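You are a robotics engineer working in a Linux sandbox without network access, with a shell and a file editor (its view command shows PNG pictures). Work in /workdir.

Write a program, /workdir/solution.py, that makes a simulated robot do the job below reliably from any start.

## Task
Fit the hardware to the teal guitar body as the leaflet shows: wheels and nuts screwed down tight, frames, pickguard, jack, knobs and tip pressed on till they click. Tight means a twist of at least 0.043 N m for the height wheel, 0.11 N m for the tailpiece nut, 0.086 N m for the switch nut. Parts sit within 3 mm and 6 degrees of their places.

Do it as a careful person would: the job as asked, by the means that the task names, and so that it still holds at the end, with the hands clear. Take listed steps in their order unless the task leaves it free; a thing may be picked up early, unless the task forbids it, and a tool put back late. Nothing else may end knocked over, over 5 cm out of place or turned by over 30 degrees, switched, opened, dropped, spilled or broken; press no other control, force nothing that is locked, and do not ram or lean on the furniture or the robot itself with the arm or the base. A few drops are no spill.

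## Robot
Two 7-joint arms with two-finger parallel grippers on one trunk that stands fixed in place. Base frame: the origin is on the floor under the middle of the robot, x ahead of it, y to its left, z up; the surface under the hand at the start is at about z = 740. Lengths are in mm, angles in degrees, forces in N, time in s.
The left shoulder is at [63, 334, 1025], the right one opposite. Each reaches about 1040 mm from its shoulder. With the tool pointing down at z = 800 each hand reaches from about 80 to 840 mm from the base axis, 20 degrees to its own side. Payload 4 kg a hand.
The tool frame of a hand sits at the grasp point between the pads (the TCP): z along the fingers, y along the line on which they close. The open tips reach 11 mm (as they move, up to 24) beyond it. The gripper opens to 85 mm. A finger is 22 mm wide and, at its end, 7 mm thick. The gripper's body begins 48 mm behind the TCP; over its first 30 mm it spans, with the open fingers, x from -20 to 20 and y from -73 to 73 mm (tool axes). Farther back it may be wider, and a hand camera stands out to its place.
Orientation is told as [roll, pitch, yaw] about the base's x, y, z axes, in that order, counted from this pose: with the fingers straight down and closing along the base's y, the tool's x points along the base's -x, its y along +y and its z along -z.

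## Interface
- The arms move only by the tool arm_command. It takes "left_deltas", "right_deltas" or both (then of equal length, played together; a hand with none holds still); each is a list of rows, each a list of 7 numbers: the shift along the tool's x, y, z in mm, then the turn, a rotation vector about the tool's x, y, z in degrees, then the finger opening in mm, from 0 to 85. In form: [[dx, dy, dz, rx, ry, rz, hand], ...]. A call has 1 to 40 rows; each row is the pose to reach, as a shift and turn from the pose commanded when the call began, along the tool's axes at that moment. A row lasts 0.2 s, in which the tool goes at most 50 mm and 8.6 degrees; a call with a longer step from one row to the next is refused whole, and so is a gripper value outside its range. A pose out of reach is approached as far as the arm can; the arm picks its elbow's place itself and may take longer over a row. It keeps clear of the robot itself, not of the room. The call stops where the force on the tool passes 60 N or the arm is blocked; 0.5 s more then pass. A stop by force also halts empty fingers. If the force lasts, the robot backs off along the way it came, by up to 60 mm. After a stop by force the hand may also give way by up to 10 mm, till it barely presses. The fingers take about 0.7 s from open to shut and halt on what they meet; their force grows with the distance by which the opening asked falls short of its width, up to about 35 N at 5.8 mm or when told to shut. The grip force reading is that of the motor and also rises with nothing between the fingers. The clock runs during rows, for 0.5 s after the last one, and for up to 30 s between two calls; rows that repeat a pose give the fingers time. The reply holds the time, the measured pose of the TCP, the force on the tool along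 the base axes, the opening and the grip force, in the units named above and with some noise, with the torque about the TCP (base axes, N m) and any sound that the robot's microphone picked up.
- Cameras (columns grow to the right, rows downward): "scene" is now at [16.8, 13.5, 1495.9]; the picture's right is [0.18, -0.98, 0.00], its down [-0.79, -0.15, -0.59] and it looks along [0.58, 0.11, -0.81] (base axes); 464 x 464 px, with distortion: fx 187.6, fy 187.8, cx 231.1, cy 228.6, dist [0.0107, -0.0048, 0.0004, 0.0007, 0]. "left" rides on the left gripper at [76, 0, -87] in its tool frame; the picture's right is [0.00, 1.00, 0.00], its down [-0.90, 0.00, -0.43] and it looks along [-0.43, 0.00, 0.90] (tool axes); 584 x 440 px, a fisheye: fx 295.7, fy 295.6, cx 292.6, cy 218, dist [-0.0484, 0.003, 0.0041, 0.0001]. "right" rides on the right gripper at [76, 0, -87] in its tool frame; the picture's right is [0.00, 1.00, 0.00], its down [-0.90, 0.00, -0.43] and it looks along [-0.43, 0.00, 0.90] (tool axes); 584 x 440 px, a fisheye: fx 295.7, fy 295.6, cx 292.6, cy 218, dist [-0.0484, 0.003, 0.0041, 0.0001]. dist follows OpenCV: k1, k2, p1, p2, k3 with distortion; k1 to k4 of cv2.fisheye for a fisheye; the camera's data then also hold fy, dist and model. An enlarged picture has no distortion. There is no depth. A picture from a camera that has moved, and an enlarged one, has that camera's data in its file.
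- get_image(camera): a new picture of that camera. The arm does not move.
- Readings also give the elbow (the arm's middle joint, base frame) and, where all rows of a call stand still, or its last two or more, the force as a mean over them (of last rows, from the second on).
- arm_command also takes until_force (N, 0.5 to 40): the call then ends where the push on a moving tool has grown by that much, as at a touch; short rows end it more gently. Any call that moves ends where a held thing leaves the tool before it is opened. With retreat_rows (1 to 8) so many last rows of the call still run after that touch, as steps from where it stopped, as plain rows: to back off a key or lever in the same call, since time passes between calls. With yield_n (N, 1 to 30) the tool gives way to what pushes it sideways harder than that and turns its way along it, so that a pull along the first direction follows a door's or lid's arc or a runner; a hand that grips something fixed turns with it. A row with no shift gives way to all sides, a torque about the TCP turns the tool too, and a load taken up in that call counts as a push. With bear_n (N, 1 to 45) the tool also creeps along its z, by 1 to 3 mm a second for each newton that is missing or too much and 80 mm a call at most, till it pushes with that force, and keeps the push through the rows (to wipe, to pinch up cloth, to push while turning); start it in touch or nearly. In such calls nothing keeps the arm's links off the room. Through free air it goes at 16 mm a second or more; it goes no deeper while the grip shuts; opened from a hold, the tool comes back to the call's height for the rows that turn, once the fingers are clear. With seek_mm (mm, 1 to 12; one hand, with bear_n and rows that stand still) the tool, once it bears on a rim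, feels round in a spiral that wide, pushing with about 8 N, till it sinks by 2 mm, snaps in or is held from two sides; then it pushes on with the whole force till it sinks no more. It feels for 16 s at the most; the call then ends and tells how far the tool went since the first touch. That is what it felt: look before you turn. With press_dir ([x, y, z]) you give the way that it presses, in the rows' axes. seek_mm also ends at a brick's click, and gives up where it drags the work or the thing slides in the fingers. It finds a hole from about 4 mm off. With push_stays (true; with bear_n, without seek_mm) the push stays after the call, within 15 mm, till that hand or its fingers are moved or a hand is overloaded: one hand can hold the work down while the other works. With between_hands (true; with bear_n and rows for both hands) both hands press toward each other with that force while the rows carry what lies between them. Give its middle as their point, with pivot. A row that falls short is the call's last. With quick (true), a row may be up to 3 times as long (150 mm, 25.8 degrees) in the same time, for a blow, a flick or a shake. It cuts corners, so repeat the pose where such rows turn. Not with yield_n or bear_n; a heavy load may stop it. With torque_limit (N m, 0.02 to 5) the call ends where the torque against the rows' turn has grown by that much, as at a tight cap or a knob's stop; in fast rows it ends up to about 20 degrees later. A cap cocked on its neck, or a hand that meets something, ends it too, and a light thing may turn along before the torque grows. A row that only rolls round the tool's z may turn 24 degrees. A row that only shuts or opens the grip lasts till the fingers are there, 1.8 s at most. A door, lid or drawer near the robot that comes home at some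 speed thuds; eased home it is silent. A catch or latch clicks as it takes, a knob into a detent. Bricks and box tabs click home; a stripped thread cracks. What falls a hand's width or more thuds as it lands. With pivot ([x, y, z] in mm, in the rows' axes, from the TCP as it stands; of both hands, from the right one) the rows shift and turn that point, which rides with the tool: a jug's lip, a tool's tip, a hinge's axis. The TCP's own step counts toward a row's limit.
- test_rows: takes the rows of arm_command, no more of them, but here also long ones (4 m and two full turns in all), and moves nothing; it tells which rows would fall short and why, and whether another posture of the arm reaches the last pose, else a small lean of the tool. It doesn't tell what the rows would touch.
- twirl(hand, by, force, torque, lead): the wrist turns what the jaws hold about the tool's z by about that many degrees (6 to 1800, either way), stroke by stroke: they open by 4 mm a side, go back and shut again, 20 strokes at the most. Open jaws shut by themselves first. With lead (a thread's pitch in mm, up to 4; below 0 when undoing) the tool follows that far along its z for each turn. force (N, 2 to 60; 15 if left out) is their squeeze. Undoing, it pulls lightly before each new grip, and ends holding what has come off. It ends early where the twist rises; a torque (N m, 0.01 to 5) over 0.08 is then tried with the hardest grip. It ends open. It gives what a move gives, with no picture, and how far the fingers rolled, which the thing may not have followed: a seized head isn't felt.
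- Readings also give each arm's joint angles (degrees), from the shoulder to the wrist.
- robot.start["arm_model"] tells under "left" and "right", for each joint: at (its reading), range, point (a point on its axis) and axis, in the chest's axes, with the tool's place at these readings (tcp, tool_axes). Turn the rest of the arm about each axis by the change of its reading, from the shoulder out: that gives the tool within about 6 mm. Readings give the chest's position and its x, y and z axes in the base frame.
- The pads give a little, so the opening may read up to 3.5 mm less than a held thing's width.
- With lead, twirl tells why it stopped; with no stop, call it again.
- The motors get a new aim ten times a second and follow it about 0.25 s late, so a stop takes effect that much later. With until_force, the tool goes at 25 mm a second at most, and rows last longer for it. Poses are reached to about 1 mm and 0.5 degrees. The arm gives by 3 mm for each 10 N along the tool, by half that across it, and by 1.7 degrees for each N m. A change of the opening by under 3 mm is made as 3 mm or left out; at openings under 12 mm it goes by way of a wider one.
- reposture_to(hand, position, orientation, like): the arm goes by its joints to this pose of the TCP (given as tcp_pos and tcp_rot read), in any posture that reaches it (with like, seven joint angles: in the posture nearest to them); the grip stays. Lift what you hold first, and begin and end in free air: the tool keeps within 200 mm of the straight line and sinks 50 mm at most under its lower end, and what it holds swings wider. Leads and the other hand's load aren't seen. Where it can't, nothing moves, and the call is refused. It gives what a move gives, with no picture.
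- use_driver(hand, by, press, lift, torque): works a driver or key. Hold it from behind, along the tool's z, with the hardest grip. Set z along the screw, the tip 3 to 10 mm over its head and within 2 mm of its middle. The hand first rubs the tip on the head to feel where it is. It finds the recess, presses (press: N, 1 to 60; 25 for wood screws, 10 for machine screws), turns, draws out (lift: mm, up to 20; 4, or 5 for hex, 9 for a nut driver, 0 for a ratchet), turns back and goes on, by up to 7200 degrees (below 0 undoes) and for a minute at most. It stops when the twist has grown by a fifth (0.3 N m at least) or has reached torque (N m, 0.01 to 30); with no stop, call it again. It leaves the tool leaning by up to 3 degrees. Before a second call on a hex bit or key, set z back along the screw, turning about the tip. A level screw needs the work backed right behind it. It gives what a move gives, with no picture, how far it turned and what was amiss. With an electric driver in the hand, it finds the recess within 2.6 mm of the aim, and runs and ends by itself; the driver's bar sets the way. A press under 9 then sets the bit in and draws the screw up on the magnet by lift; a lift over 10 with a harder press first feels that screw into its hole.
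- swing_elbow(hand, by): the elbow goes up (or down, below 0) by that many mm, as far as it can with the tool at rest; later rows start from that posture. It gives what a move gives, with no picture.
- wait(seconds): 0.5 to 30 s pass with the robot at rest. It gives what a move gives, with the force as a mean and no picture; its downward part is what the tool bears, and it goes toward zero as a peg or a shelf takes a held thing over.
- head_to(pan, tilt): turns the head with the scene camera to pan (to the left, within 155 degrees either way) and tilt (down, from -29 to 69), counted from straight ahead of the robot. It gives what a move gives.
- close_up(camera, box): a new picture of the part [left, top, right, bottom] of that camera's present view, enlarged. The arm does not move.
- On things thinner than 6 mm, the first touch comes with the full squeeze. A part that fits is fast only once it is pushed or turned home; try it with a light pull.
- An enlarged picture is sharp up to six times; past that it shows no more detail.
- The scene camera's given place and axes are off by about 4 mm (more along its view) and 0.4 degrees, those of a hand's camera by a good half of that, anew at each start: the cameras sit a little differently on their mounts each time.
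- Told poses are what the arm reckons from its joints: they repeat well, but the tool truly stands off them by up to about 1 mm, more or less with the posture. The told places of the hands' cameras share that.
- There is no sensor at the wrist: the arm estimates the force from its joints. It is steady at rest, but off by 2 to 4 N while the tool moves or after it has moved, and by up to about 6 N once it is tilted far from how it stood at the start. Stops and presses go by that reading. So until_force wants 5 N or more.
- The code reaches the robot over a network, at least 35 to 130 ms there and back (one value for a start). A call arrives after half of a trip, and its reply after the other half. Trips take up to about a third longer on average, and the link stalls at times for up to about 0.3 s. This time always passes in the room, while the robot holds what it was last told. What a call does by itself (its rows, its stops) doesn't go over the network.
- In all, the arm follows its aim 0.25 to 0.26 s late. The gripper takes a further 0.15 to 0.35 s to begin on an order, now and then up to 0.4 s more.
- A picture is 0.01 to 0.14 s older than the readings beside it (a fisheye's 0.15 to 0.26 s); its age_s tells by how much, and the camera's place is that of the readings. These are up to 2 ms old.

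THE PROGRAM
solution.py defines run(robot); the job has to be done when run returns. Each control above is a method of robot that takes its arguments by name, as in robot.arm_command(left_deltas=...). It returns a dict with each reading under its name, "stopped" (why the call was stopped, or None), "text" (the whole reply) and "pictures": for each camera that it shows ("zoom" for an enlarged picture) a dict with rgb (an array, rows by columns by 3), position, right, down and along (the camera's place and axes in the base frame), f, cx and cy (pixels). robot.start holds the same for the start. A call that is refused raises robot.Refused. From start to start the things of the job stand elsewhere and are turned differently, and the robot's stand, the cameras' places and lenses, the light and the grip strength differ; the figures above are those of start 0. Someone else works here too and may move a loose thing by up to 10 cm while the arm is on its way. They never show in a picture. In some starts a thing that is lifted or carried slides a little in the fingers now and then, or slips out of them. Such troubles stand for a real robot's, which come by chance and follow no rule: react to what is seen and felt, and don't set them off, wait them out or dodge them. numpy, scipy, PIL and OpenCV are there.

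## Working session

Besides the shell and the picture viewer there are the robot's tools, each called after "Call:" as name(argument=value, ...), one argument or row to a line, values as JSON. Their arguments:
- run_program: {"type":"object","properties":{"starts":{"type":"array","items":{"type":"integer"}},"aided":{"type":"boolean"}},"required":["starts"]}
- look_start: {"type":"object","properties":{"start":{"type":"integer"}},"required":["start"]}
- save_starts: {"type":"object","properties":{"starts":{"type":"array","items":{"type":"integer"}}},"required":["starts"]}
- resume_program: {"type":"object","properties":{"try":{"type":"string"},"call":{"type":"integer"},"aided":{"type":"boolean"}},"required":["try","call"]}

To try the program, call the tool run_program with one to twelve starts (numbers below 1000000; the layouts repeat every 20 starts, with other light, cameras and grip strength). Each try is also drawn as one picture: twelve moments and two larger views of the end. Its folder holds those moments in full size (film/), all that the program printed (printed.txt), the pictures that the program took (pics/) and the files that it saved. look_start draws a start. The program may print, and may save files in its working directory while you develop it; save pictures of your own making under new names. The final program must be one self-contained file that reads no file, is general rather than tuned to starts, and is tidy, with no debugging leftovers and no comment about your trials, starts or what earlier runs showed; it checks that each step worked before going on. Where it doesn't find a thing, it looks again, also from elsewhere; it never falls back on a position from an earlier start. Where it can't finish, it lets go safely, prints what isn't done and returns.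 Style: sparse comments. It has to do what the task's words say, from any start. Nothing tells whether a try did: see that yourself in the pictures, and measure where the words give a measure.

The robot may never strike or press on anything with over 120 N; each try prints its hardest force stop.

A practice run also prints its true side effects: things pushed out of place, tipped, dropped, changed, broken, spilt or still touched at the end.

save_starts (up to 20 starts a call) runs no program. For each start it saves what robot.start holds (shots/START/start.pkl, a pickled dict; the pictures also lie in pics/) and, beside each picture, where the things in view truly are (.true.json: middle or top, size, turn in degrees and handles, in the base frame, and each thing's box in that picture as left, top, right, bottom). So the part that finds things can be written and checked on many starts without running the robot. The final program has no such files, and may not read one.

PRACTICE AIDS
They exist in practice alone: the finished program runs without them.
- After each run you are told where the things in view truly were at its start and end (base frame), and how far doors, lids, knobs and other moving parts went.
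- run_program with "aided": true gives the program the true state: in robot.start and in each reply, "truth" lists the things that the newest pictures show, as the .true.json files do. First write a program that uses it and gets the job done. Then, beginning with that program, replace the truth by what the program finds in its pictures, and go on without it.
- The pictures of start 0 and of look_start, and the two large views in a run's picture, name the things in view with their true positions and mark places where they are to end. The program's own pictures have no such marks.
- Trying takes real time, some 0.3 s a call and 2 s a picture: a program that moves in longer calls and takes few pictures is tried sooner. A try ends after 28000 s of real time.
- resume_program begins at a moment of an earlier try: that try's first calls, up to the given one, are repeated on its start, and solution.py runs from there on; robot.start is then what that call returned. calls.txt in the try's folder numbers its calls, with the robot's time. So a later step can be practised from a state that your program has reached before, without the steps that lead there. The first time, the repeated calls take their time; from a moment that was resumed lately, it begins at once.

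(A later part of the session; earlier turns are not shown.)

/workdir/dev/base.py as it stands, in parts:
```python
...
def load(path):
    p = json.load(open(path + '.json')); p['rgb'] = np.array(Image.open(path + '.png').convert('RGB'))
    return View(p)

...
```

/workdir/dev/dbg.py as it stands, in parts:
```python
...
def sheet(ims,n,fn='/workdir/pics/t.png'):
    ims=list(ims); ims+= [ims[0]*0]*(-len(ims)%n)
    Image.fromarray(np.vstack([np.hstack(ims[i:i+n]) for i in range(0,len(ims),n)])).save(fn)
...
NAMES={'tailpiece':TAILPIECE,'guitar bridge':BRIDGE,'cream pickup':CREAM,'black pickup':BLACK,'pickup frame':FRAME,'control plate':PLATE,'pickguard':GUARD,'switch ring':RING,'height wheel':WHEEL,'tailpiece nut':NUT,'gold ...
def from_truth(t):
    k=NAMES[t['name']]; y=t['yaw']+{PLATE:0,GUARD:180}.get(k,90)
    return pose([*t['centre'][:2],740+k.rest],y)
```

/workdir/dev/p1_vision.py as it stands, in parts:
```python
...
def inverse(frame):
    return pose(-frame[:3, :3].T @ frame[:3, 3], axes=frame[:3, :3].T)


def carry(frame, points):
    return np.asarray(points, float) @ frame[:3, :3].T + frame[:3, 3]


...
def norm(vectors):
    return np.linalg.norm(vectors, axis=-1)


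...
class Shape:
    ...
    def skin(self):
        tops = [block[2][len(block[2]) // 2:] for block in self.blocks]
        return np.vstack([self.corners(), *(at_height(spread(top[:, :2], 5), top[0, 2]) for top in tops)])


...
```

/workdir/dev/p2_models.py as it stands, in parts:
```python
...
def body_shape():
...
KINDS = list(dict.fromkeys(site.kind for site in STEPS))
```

View /workdir/pics/leaf.png

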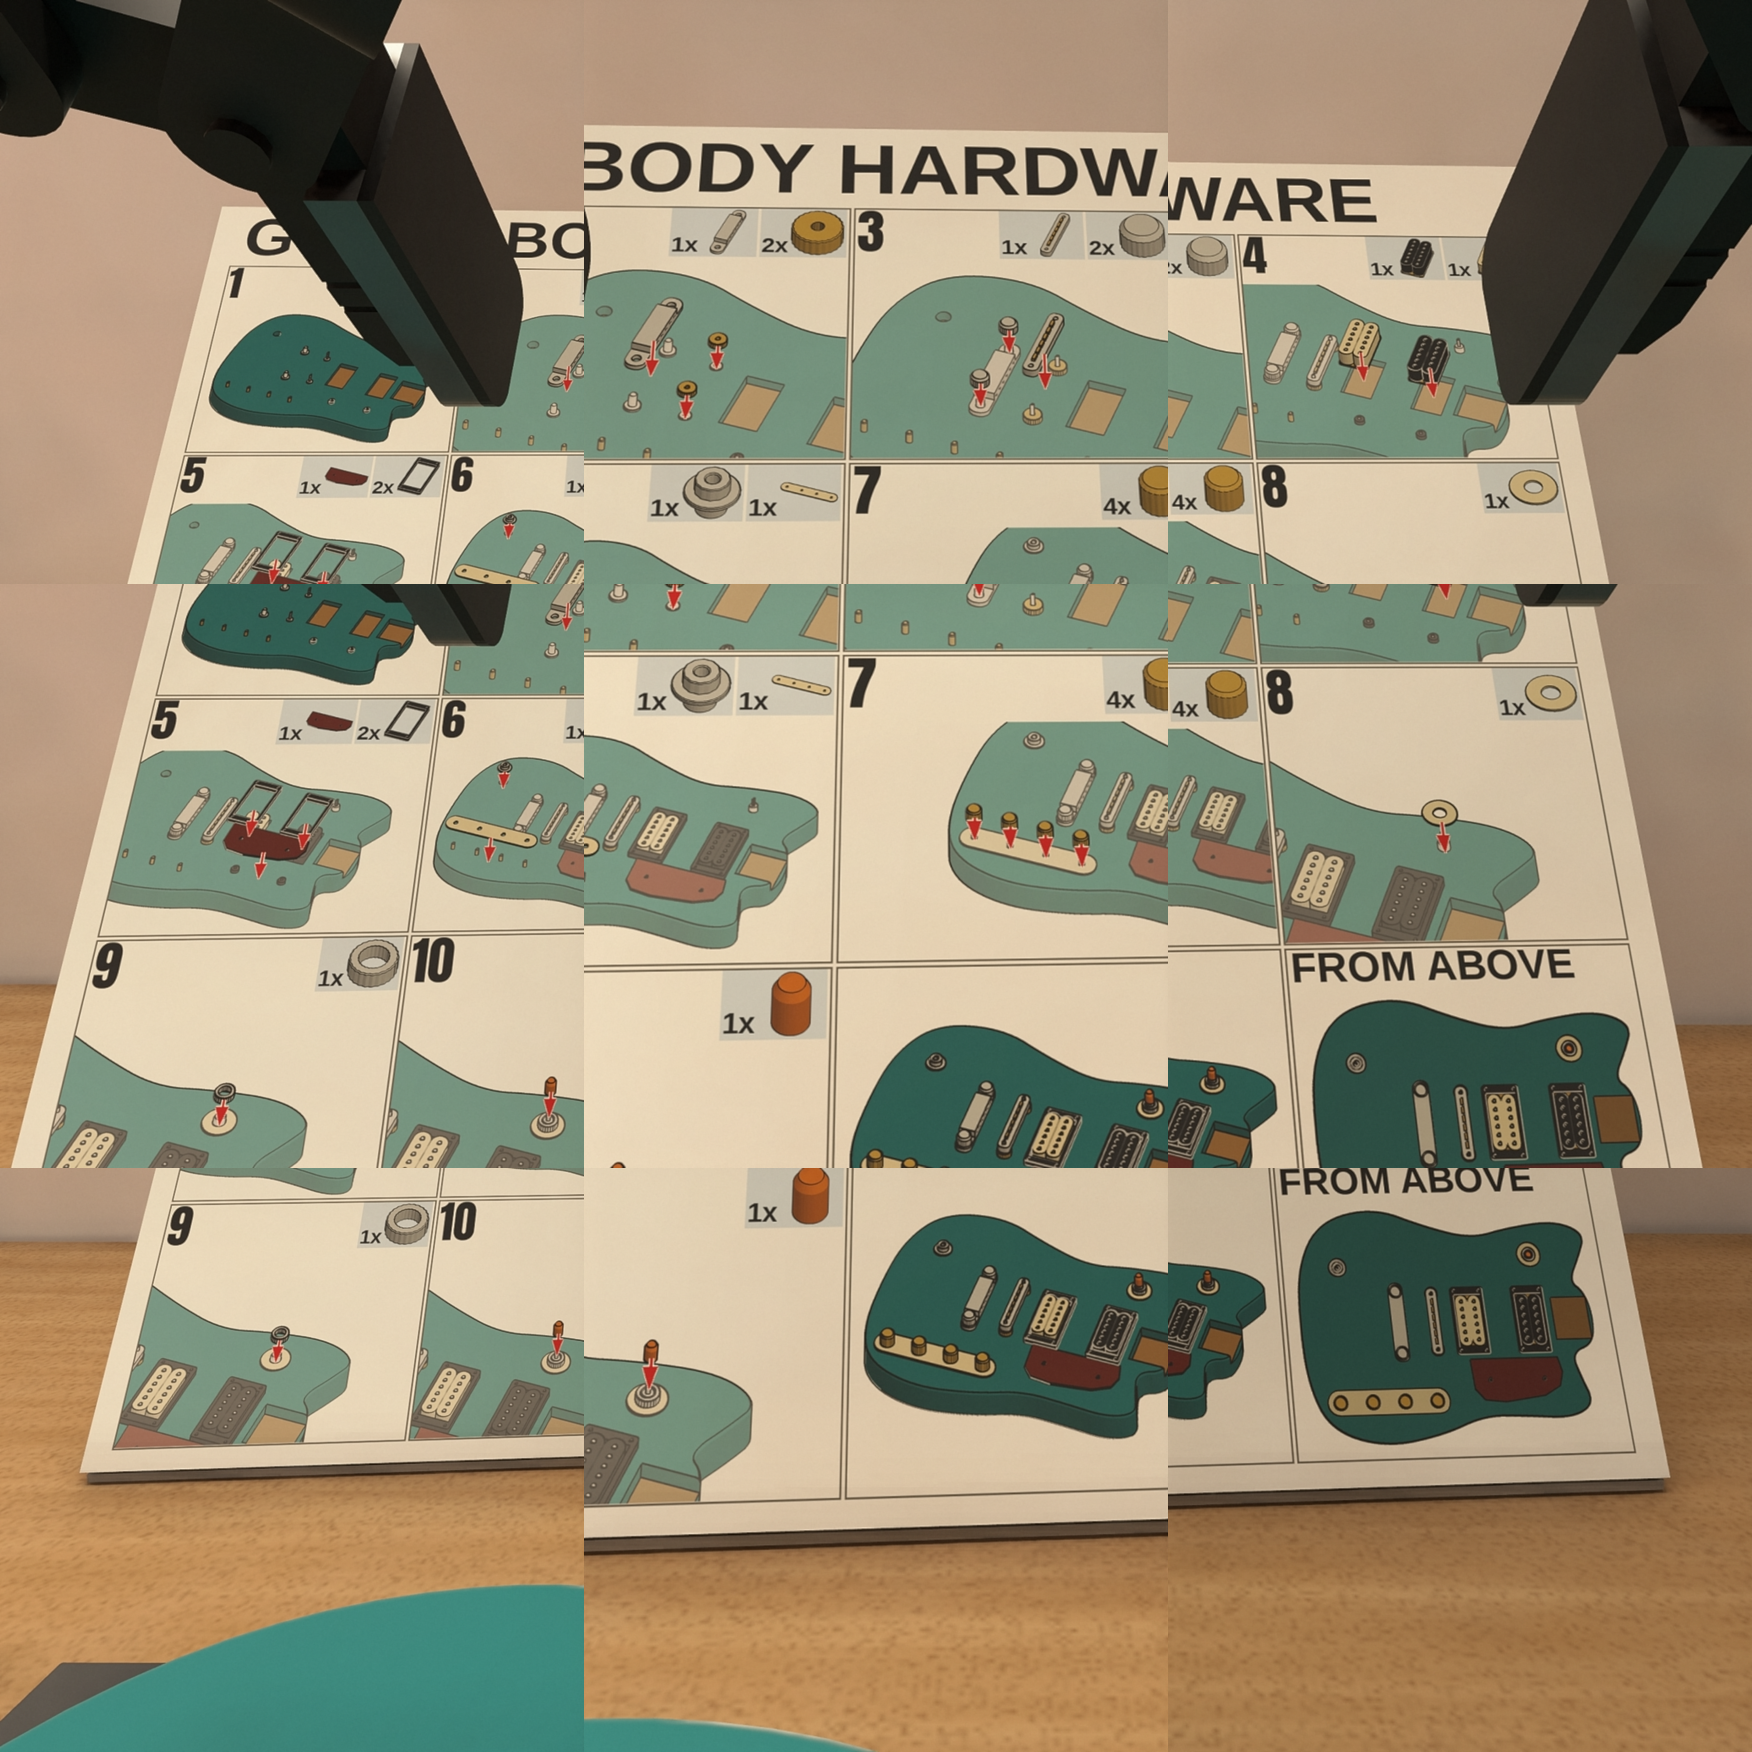

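View /workdir/runs/013_start69/sheet0.png

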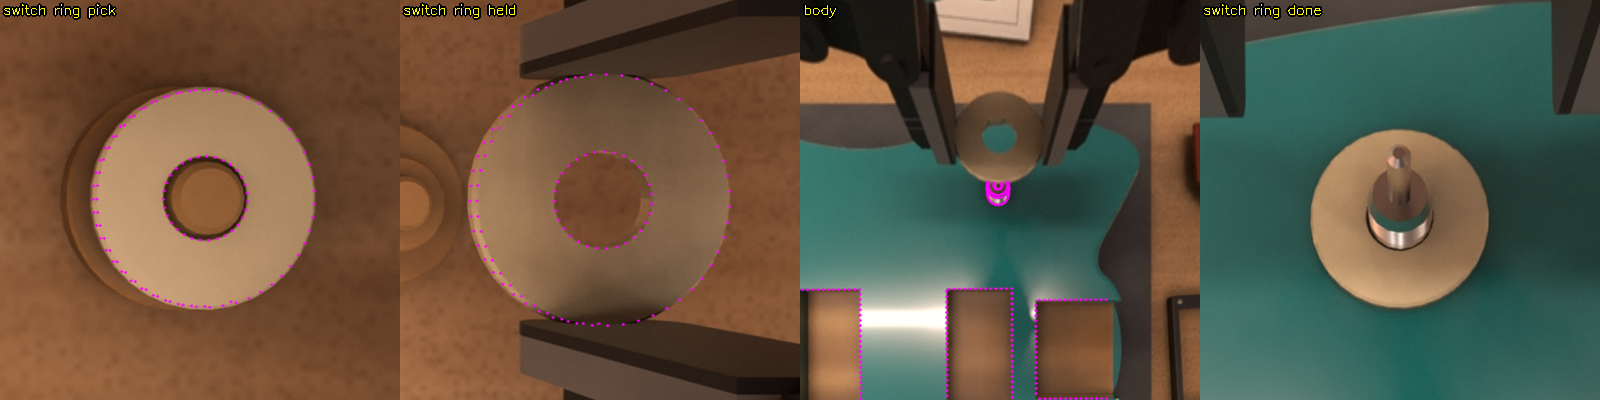

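```bash
cd /workdir; cut -c1-230 runs/013_start69/log.txt | tail -60; tail -5 runs/013_start49/log.txt | cut -c1-250; tail -8 runs/013_start9/log.txt | cut -c1-250
```

```text
  #1 2.7 l head_to pan=150 tilt=-20 > 530.7 460.7 1045.1 | 0.0 0.0 0.0 F 0.0 0.0 0.0 Mz 0.0 w 85.1 0.1 q7 -145.8
  #3 6.5 l  16r w85 > 150.0 779.9 949.1 | 0.0 0.1 30.1 F 0.1 0.2 1.4 Mz -0.11 w 85.1 0.1 q7 -104.8
  #5 9.3 r  11r w85 > 572.8 -248.6 959.4 | 0.0 0.0 0.0 F -0.5 -1.2 -1.5 Mz -0.04 w 85.1 0.1 q7 171.0
cal True
  #12 14.4 r  15r w47 > 712.3 -205.2 848.2 | -0.3 0.1 -90.0 F 0.4 -0.6 0.8 Mz 0.12 w 47.4 0.1 q7 86.7
  #13 15.5 r wait seconds=0.5 > 712.4 -205.2 848.7 | -0.2 0.1 -89.9 F 0.4 -0.7 0.8 Mz 0.12 w 47.4 0.1 q7 86.8
PICK switch ring 0.81 0.63 [ 0.35 -0.51  0.  ] [-0. -0. -0.]
  #15 17.1 r  4r w47 > 712.3 -206.7 781.6 | -0.1 0.1 -89.9 F 0.9 -0.2 -0.7 Mz 0.09 w 47.4 0.1 q7 88.3
  #16 18.0 r  2r w47 > 711.7 -206.7 772.8 | -0.1 0.1 -89.9 F -0.2 0.5 0.0 Mz 0.07 w 47.4 0.0 q7 88.4
  #17 19.6 r  2r w0 > 712.2 -206.7 773.2 | 0.2 0.0 -90.0 F 0.0 0.6 0.0 Mz 0.02 w 34.0 44.7 q7 88.2
  #18 20.9 r  4r w0 > 712.4 -206.6 833.7 | 0.2 0.0 -90.0 F -0.3 -1.2 -0.1 Mz -0.07 w 34.0 45.3 q7 87.2
HELD switch ring 0.71 [ -0.1   0.  -21.2] [-0.17  0.12 71.  ] -> [ -0.2   -0.1  -21.09] [-0.35 -0.32 71.  ]
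  #20 25.0 r  16r w0 > 581.1 -15.4 863.5 | 0.1 0.4 -0.4 F 0.5 0.4 -0.8 Mz 0.02 w 34.0 44.2 q7 149.3
  #21 26.1 r wait seconds=0.5 > 581.1 -15.5 863.2 | 0.1 0.4 -0.4 F 0.2 0.5 -0.7 Mz 0.02 w 34.0 44.8 q7 149.3
BODY 0.72 0.79 [496.88 131.74 787.29] [ 0.1  -0.05  0.33] [585.72 -14.75 787.11]
  #23 27.9 r  3r w0 > 585.9 -14.5 834.9 | 0.1 0.4 0.1 F -0.3 -0.9 0.4 Mz 0.01 w 34.0 45.0 q7 149.7
  #24 32.5 r  19r w0 until_force=7 > 585.8 -14.6 810.2 | 0.1 0.4 0.1 F -0.6 0.1 2.3 Mz 0.02 w 34.0 45.0 q7 149.5 stopped in row 19 (right hand): TOUCH
FOOT touch [-0.26  0.09  1.99]
  #25 33.8 r  2r w41 > 585.8 -14.6 810.2 | 0.1 0.4 0.5 F -0.1 -0.1 1.7 Mz 0.05 w 40.3 0.0 q7 149.9
  #26 35.4 r  5r w41 > 585.9 -15.2 859.9 | 0.1 0.4 0.5 F 0.9 0.2 -1.5 Mz -0.1 w 40.7 0.0 q7 149.6
  #27 36.4 r wait seconds=0.5 > 585.8 -15.2 859.6 | 0.1 0.5 0.5 F 1.1 0.1 -1.4 Mz -0.1 w 40.7 0.0 q7 149.6
TRUTH [('switch ring', [88.3, -147.2, 0.9], [787.0, 789.0], 0, -19.0)]
Traceback (most recent call last):
  File "solution.py", line 652, in run
    try: run2(robot)
         ~~~~^^^^^^^
  File "solution.py", line 713, in run2
    h=get(a,'switch nut'); place(a,SWITCH_NUT,h,at,0,24,2)
  File "solution.py", line 665, in get
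    t=[t for n,t in TRUTH.values() if t['name']==name and t['centre'][2]<765 and not any(norm(np.subtract(t['centre'],u))<15 for u in used)][0]; used.append(t['centre'])
      ~~~~~~~~~~~~~~~~~~~~~~~~~~~~~~~~~~~~~~~~~~~~~~~~~~~~~~~~~~~~~~~~~~~~~~~~~~~~~~~~~~~~~~~~~~~~~~~~~~~~~~~~~~~~~~~~~~~~~~~~~~~~~~~~~~~~~~^^^
IndexError: list index out of range

  File "solution.py", line 665, in get
    t=[t for n,t in TRUTH.values() if t['name']==name and t['centre'][2]<765 and not any(norm(np.subtract(t['centre'],u))<15 for u in used)][0]; used.append(t['centre'])
      ~~~~~~~~~~~~~~~~~~~~~~~~~~~~~~~~~~~~~~~~~~~~~~~~~~~~~~~~~~~~~~~~~~~~~~~~~~~~~~~~~~~~~~~~~~~~~~~~~~~~~~~~~~~~~~~~~~~~~~~~~~~~~~~~~~~~~~^^^
IndexError: list index out of range

    r=getattr(s._r,name)(**kw); s._see(r)
           ~~~~~~~~~~~~^^
Refused: row 2 steps farther than a row can; nothing moved
```

```bash
cd /workdir/dev; sed -i 's/k\.rest/k.stand/' dbg.py; cat > t.py <<'E'
for f in ('p1_vision','p2_models','p3_arm','dbg'): exec(open(f+'.py').read())
T=pickle.load(open('truth0.pkl','rb')); Bs=pickle.load(open('bodies.pkl','rb'))
names={}
for s in range(20):
    d=pickle.load(open(f'../shots/{s}/start.pkl','rb'))
    ps=[t for t in T[s] if t['name'] in NAMES]
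    sk=[carry(from_truth(t),NAMES[t['name']].skin)[:,:2] for t in ps]
    gap=min((norm(a[:,None]-b[None]).min().round(),ps[i]['name'],ps[j]['name']) for i,a in enumerate(sk) for j,b in enumerate(sk) if i<j)
    print(s,d['left_tcp_pos'],d['left_tcp_rot'][2],d['left_joint angles'][6],d['right_tcp_pos'],d['right_joint angles'][6],len(ps),sorted({t['foot_top_z'][0] for t in ps}),gap)
    for t in T[s]:
        if t['name'] not in NAMES: names.setdefault(t['name'],[]).append((s,carry(inverse(Bs[s]),t['centre']).round().tolist(),t['size']))
for n,l in names.items(): print(n,l[:4])
print([ (k.name,len(k.skin),len(k.shape.points)) for k in KINDS], len(body_shape().skin()))
print(d.keys())
E
python3 t.py
```

```text
0 [478.1, 359.7, 1099.2] 0.0 -155.7 [373.0, -50.1, 1029.3] 135.5 16 [740.0, 752.0] (np.float64(24.0), 'tailpiece', 'control plate')
1 [467.0, 419.0, 1084.6] 0.0 -144.9 [455.2, -66.0, 1021.7] 139.2 16 [740.0, 752.0] (np.float64(24.0), 'tailpiece', 'height wheel')
2 [476.7, 582.1, 1019.7] 0.0 -134.9 [375.9, 18.9, 1011.6] 132.3 16 [740.0, 752.0] (np.float64(20.0), 'cream pickup', 'black pickup')
3 [415.7, 350.9, 1073.0] 0.1 138.1 [447.6, -104.2, 1065.1] 142.7 16 [740.0, 752.0] (np.float64(19.0), 'cream pickup', 'pickup frame')
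4 [457.5, 293.0, 1031.5] 0.1 146.5 [448.3, -99.6, 1064.7] 141.0 16 [740.0, 752.0] (np.float64(31.0), 'black pickup', 'pickup frame')
5 [481.0, 402.0, 1021.2] 0.0 -141.6 [452.9, -81.9, 1032.8] 138.1 16 [740.0, 752.0] (np.float64(25.0), 'gold dome knob', 'gold dome knob')
6 [427.2, 170.7, 1094.4] 0.1 149.1 [522.4, -151.3, 1015.4] 143.3 16 [740.0, 752.0] (np.float64(28.0), 'tailpiece nut', 'gold dome knob')
7 [514.3, 267.6, 1045.8] 0.0 138.9 [534.5, -93.4, 1011.2] 140.2 16 [740.0, 752.0] (np.float64(27.0), 'tailpiece nut', 'height wheel')
8 [413.1, 201.5, 1075.5] 0.1 140.9 [526.6, -135.5, 1019.8] 142.4 16 [740.0, 752.0] (np.float64(23.0), 'cream pickup', 'pickup frame')
9 [439.1, 447.8, 1042.7] -0.1 -149.6 [375.6, -22.8, 1053.7] 135.0 16 [740.0, 752.0] (np.float64(22.0), 'guitar bridge', 'tailpiece nut')
10 [406.8, 214.6, 1098.9] -0.1 156.1 [533.1, -105.8, 1005.9] 140.4 16 [740.0, 752.0] (np.float64(25.0), 'gold dome knob', 'gold dome knob')
11 [518.7, 353.6, 1018.8] 0.0 -158.4 [373.2, -45.6, 1082.4] 136.1 16 [740.0, 752.0] (np.float64(26.0), 'control plate', 'gold dome knob')
12 [530.0, 534.4, 1018.1] 0.0 -138.9 [375.5, 22.1, 1082.6] 133.5 16 [740.0, 752.0] (np.float64(35.0), 'black pickup', 'pickup frame')
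13 [507.0, 368.7, 997.3] 0.1 149.9 [453.4, -77.5, 1057.1] 140.1 16 [740.0, 752.0] (np.float64(24.0), 'guitar bridge', 'gold dome knob')
14 [477.0, 261.3, 1054.3] 0.0 163.8 [444.1, -119.6, 1044.8] 139.2 16 [740.0, 752.0] (np.float64(20.0), 'cream pickup', 'black pickup')
15 [434.1, 151.3, 1065.9] 0.0 146.0 [504.0, -201.8, 1015.0] 141.0 16 [740.0, 752.0] (np.float64(27.0), 'tailpiece', 'gold dome knob')
16 [412.3, 202.7, 1081.1] 0.0 154.8 [519.3, -161.7, 999.8] 144.0 16 [740.0, 752.0] (np.float64(16.0), 'cream pickup', 'pickup frame')
17 [515.3, 385.7, 1063.6] 0.1 -153.1 [435.6, -146.2, 1063.6] 141.7 16 [740.0, 752.0] (np.float64(26.0), 'pickup frame', 'pickup frame')
18 [506.5, 337.8, 1039.4] 0.0 -154.4 [372.5, -51.5, 1037.9] 135.2 16 [740.0, 752.0] (np.float64(26.0), 'cream pickup', 'black pickup')
19 [418.0, 467.1, 1101.1] 0.0 -150.1 [375.6, 20.6, 1030.9] 133.5 16 [740.0, 752.0] (np.float64(22.0), 'guitar bridge', 'gold dome knob')
[('tailpiece', 341, 263), ('height wheel', 56, 91), ('bridge', 242, 314), ('tailpiece nut', 109, 107), ('cream pickup', 528, 480), ('black pickup', 528, 480), ('pickguard', 310, 218), ('pickup frame', 168, 308), ('jack', 172, 240), ('control plate', 340, 278), ('knob', 106, 76), ('switch ring', 97, 133), ('switch nut', 57, 107), ('switch tip', 100, 83)] 906
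dict_keys(['stopped', 'text', 't', 'left_tcp_pos', 'left_tcp_rot', 'left_wrist_force', 'left_moment', 'left_gripper_width', 'left_grip_force', 'left_joint angles', 'left_elbow', 'right_tcp_pos', 'right_tcp_rot', 'right_wrist_force', 'right_moment', 'right_gripper_width', 'right_grip_force', 'right_joint angles', 'right_elbow', 'chest position', 'chest axes', 'head pan, tilt', 'pictures', 'arm_model'])
```

```bash
cd /workdir/dev; cat > t2.py <<'E'
for f in ('p1_vision','p2_models','p3_arm','dbg'): exec(open(f+'.py').read())
o=pickle.load(open('../runs/009_start2/out.pkl','rb'))
sheet([un(s[0]['pic'])['rgb'] for s in o['survey']],3)
E
python3 t2.py
```

```text
(no output)
```

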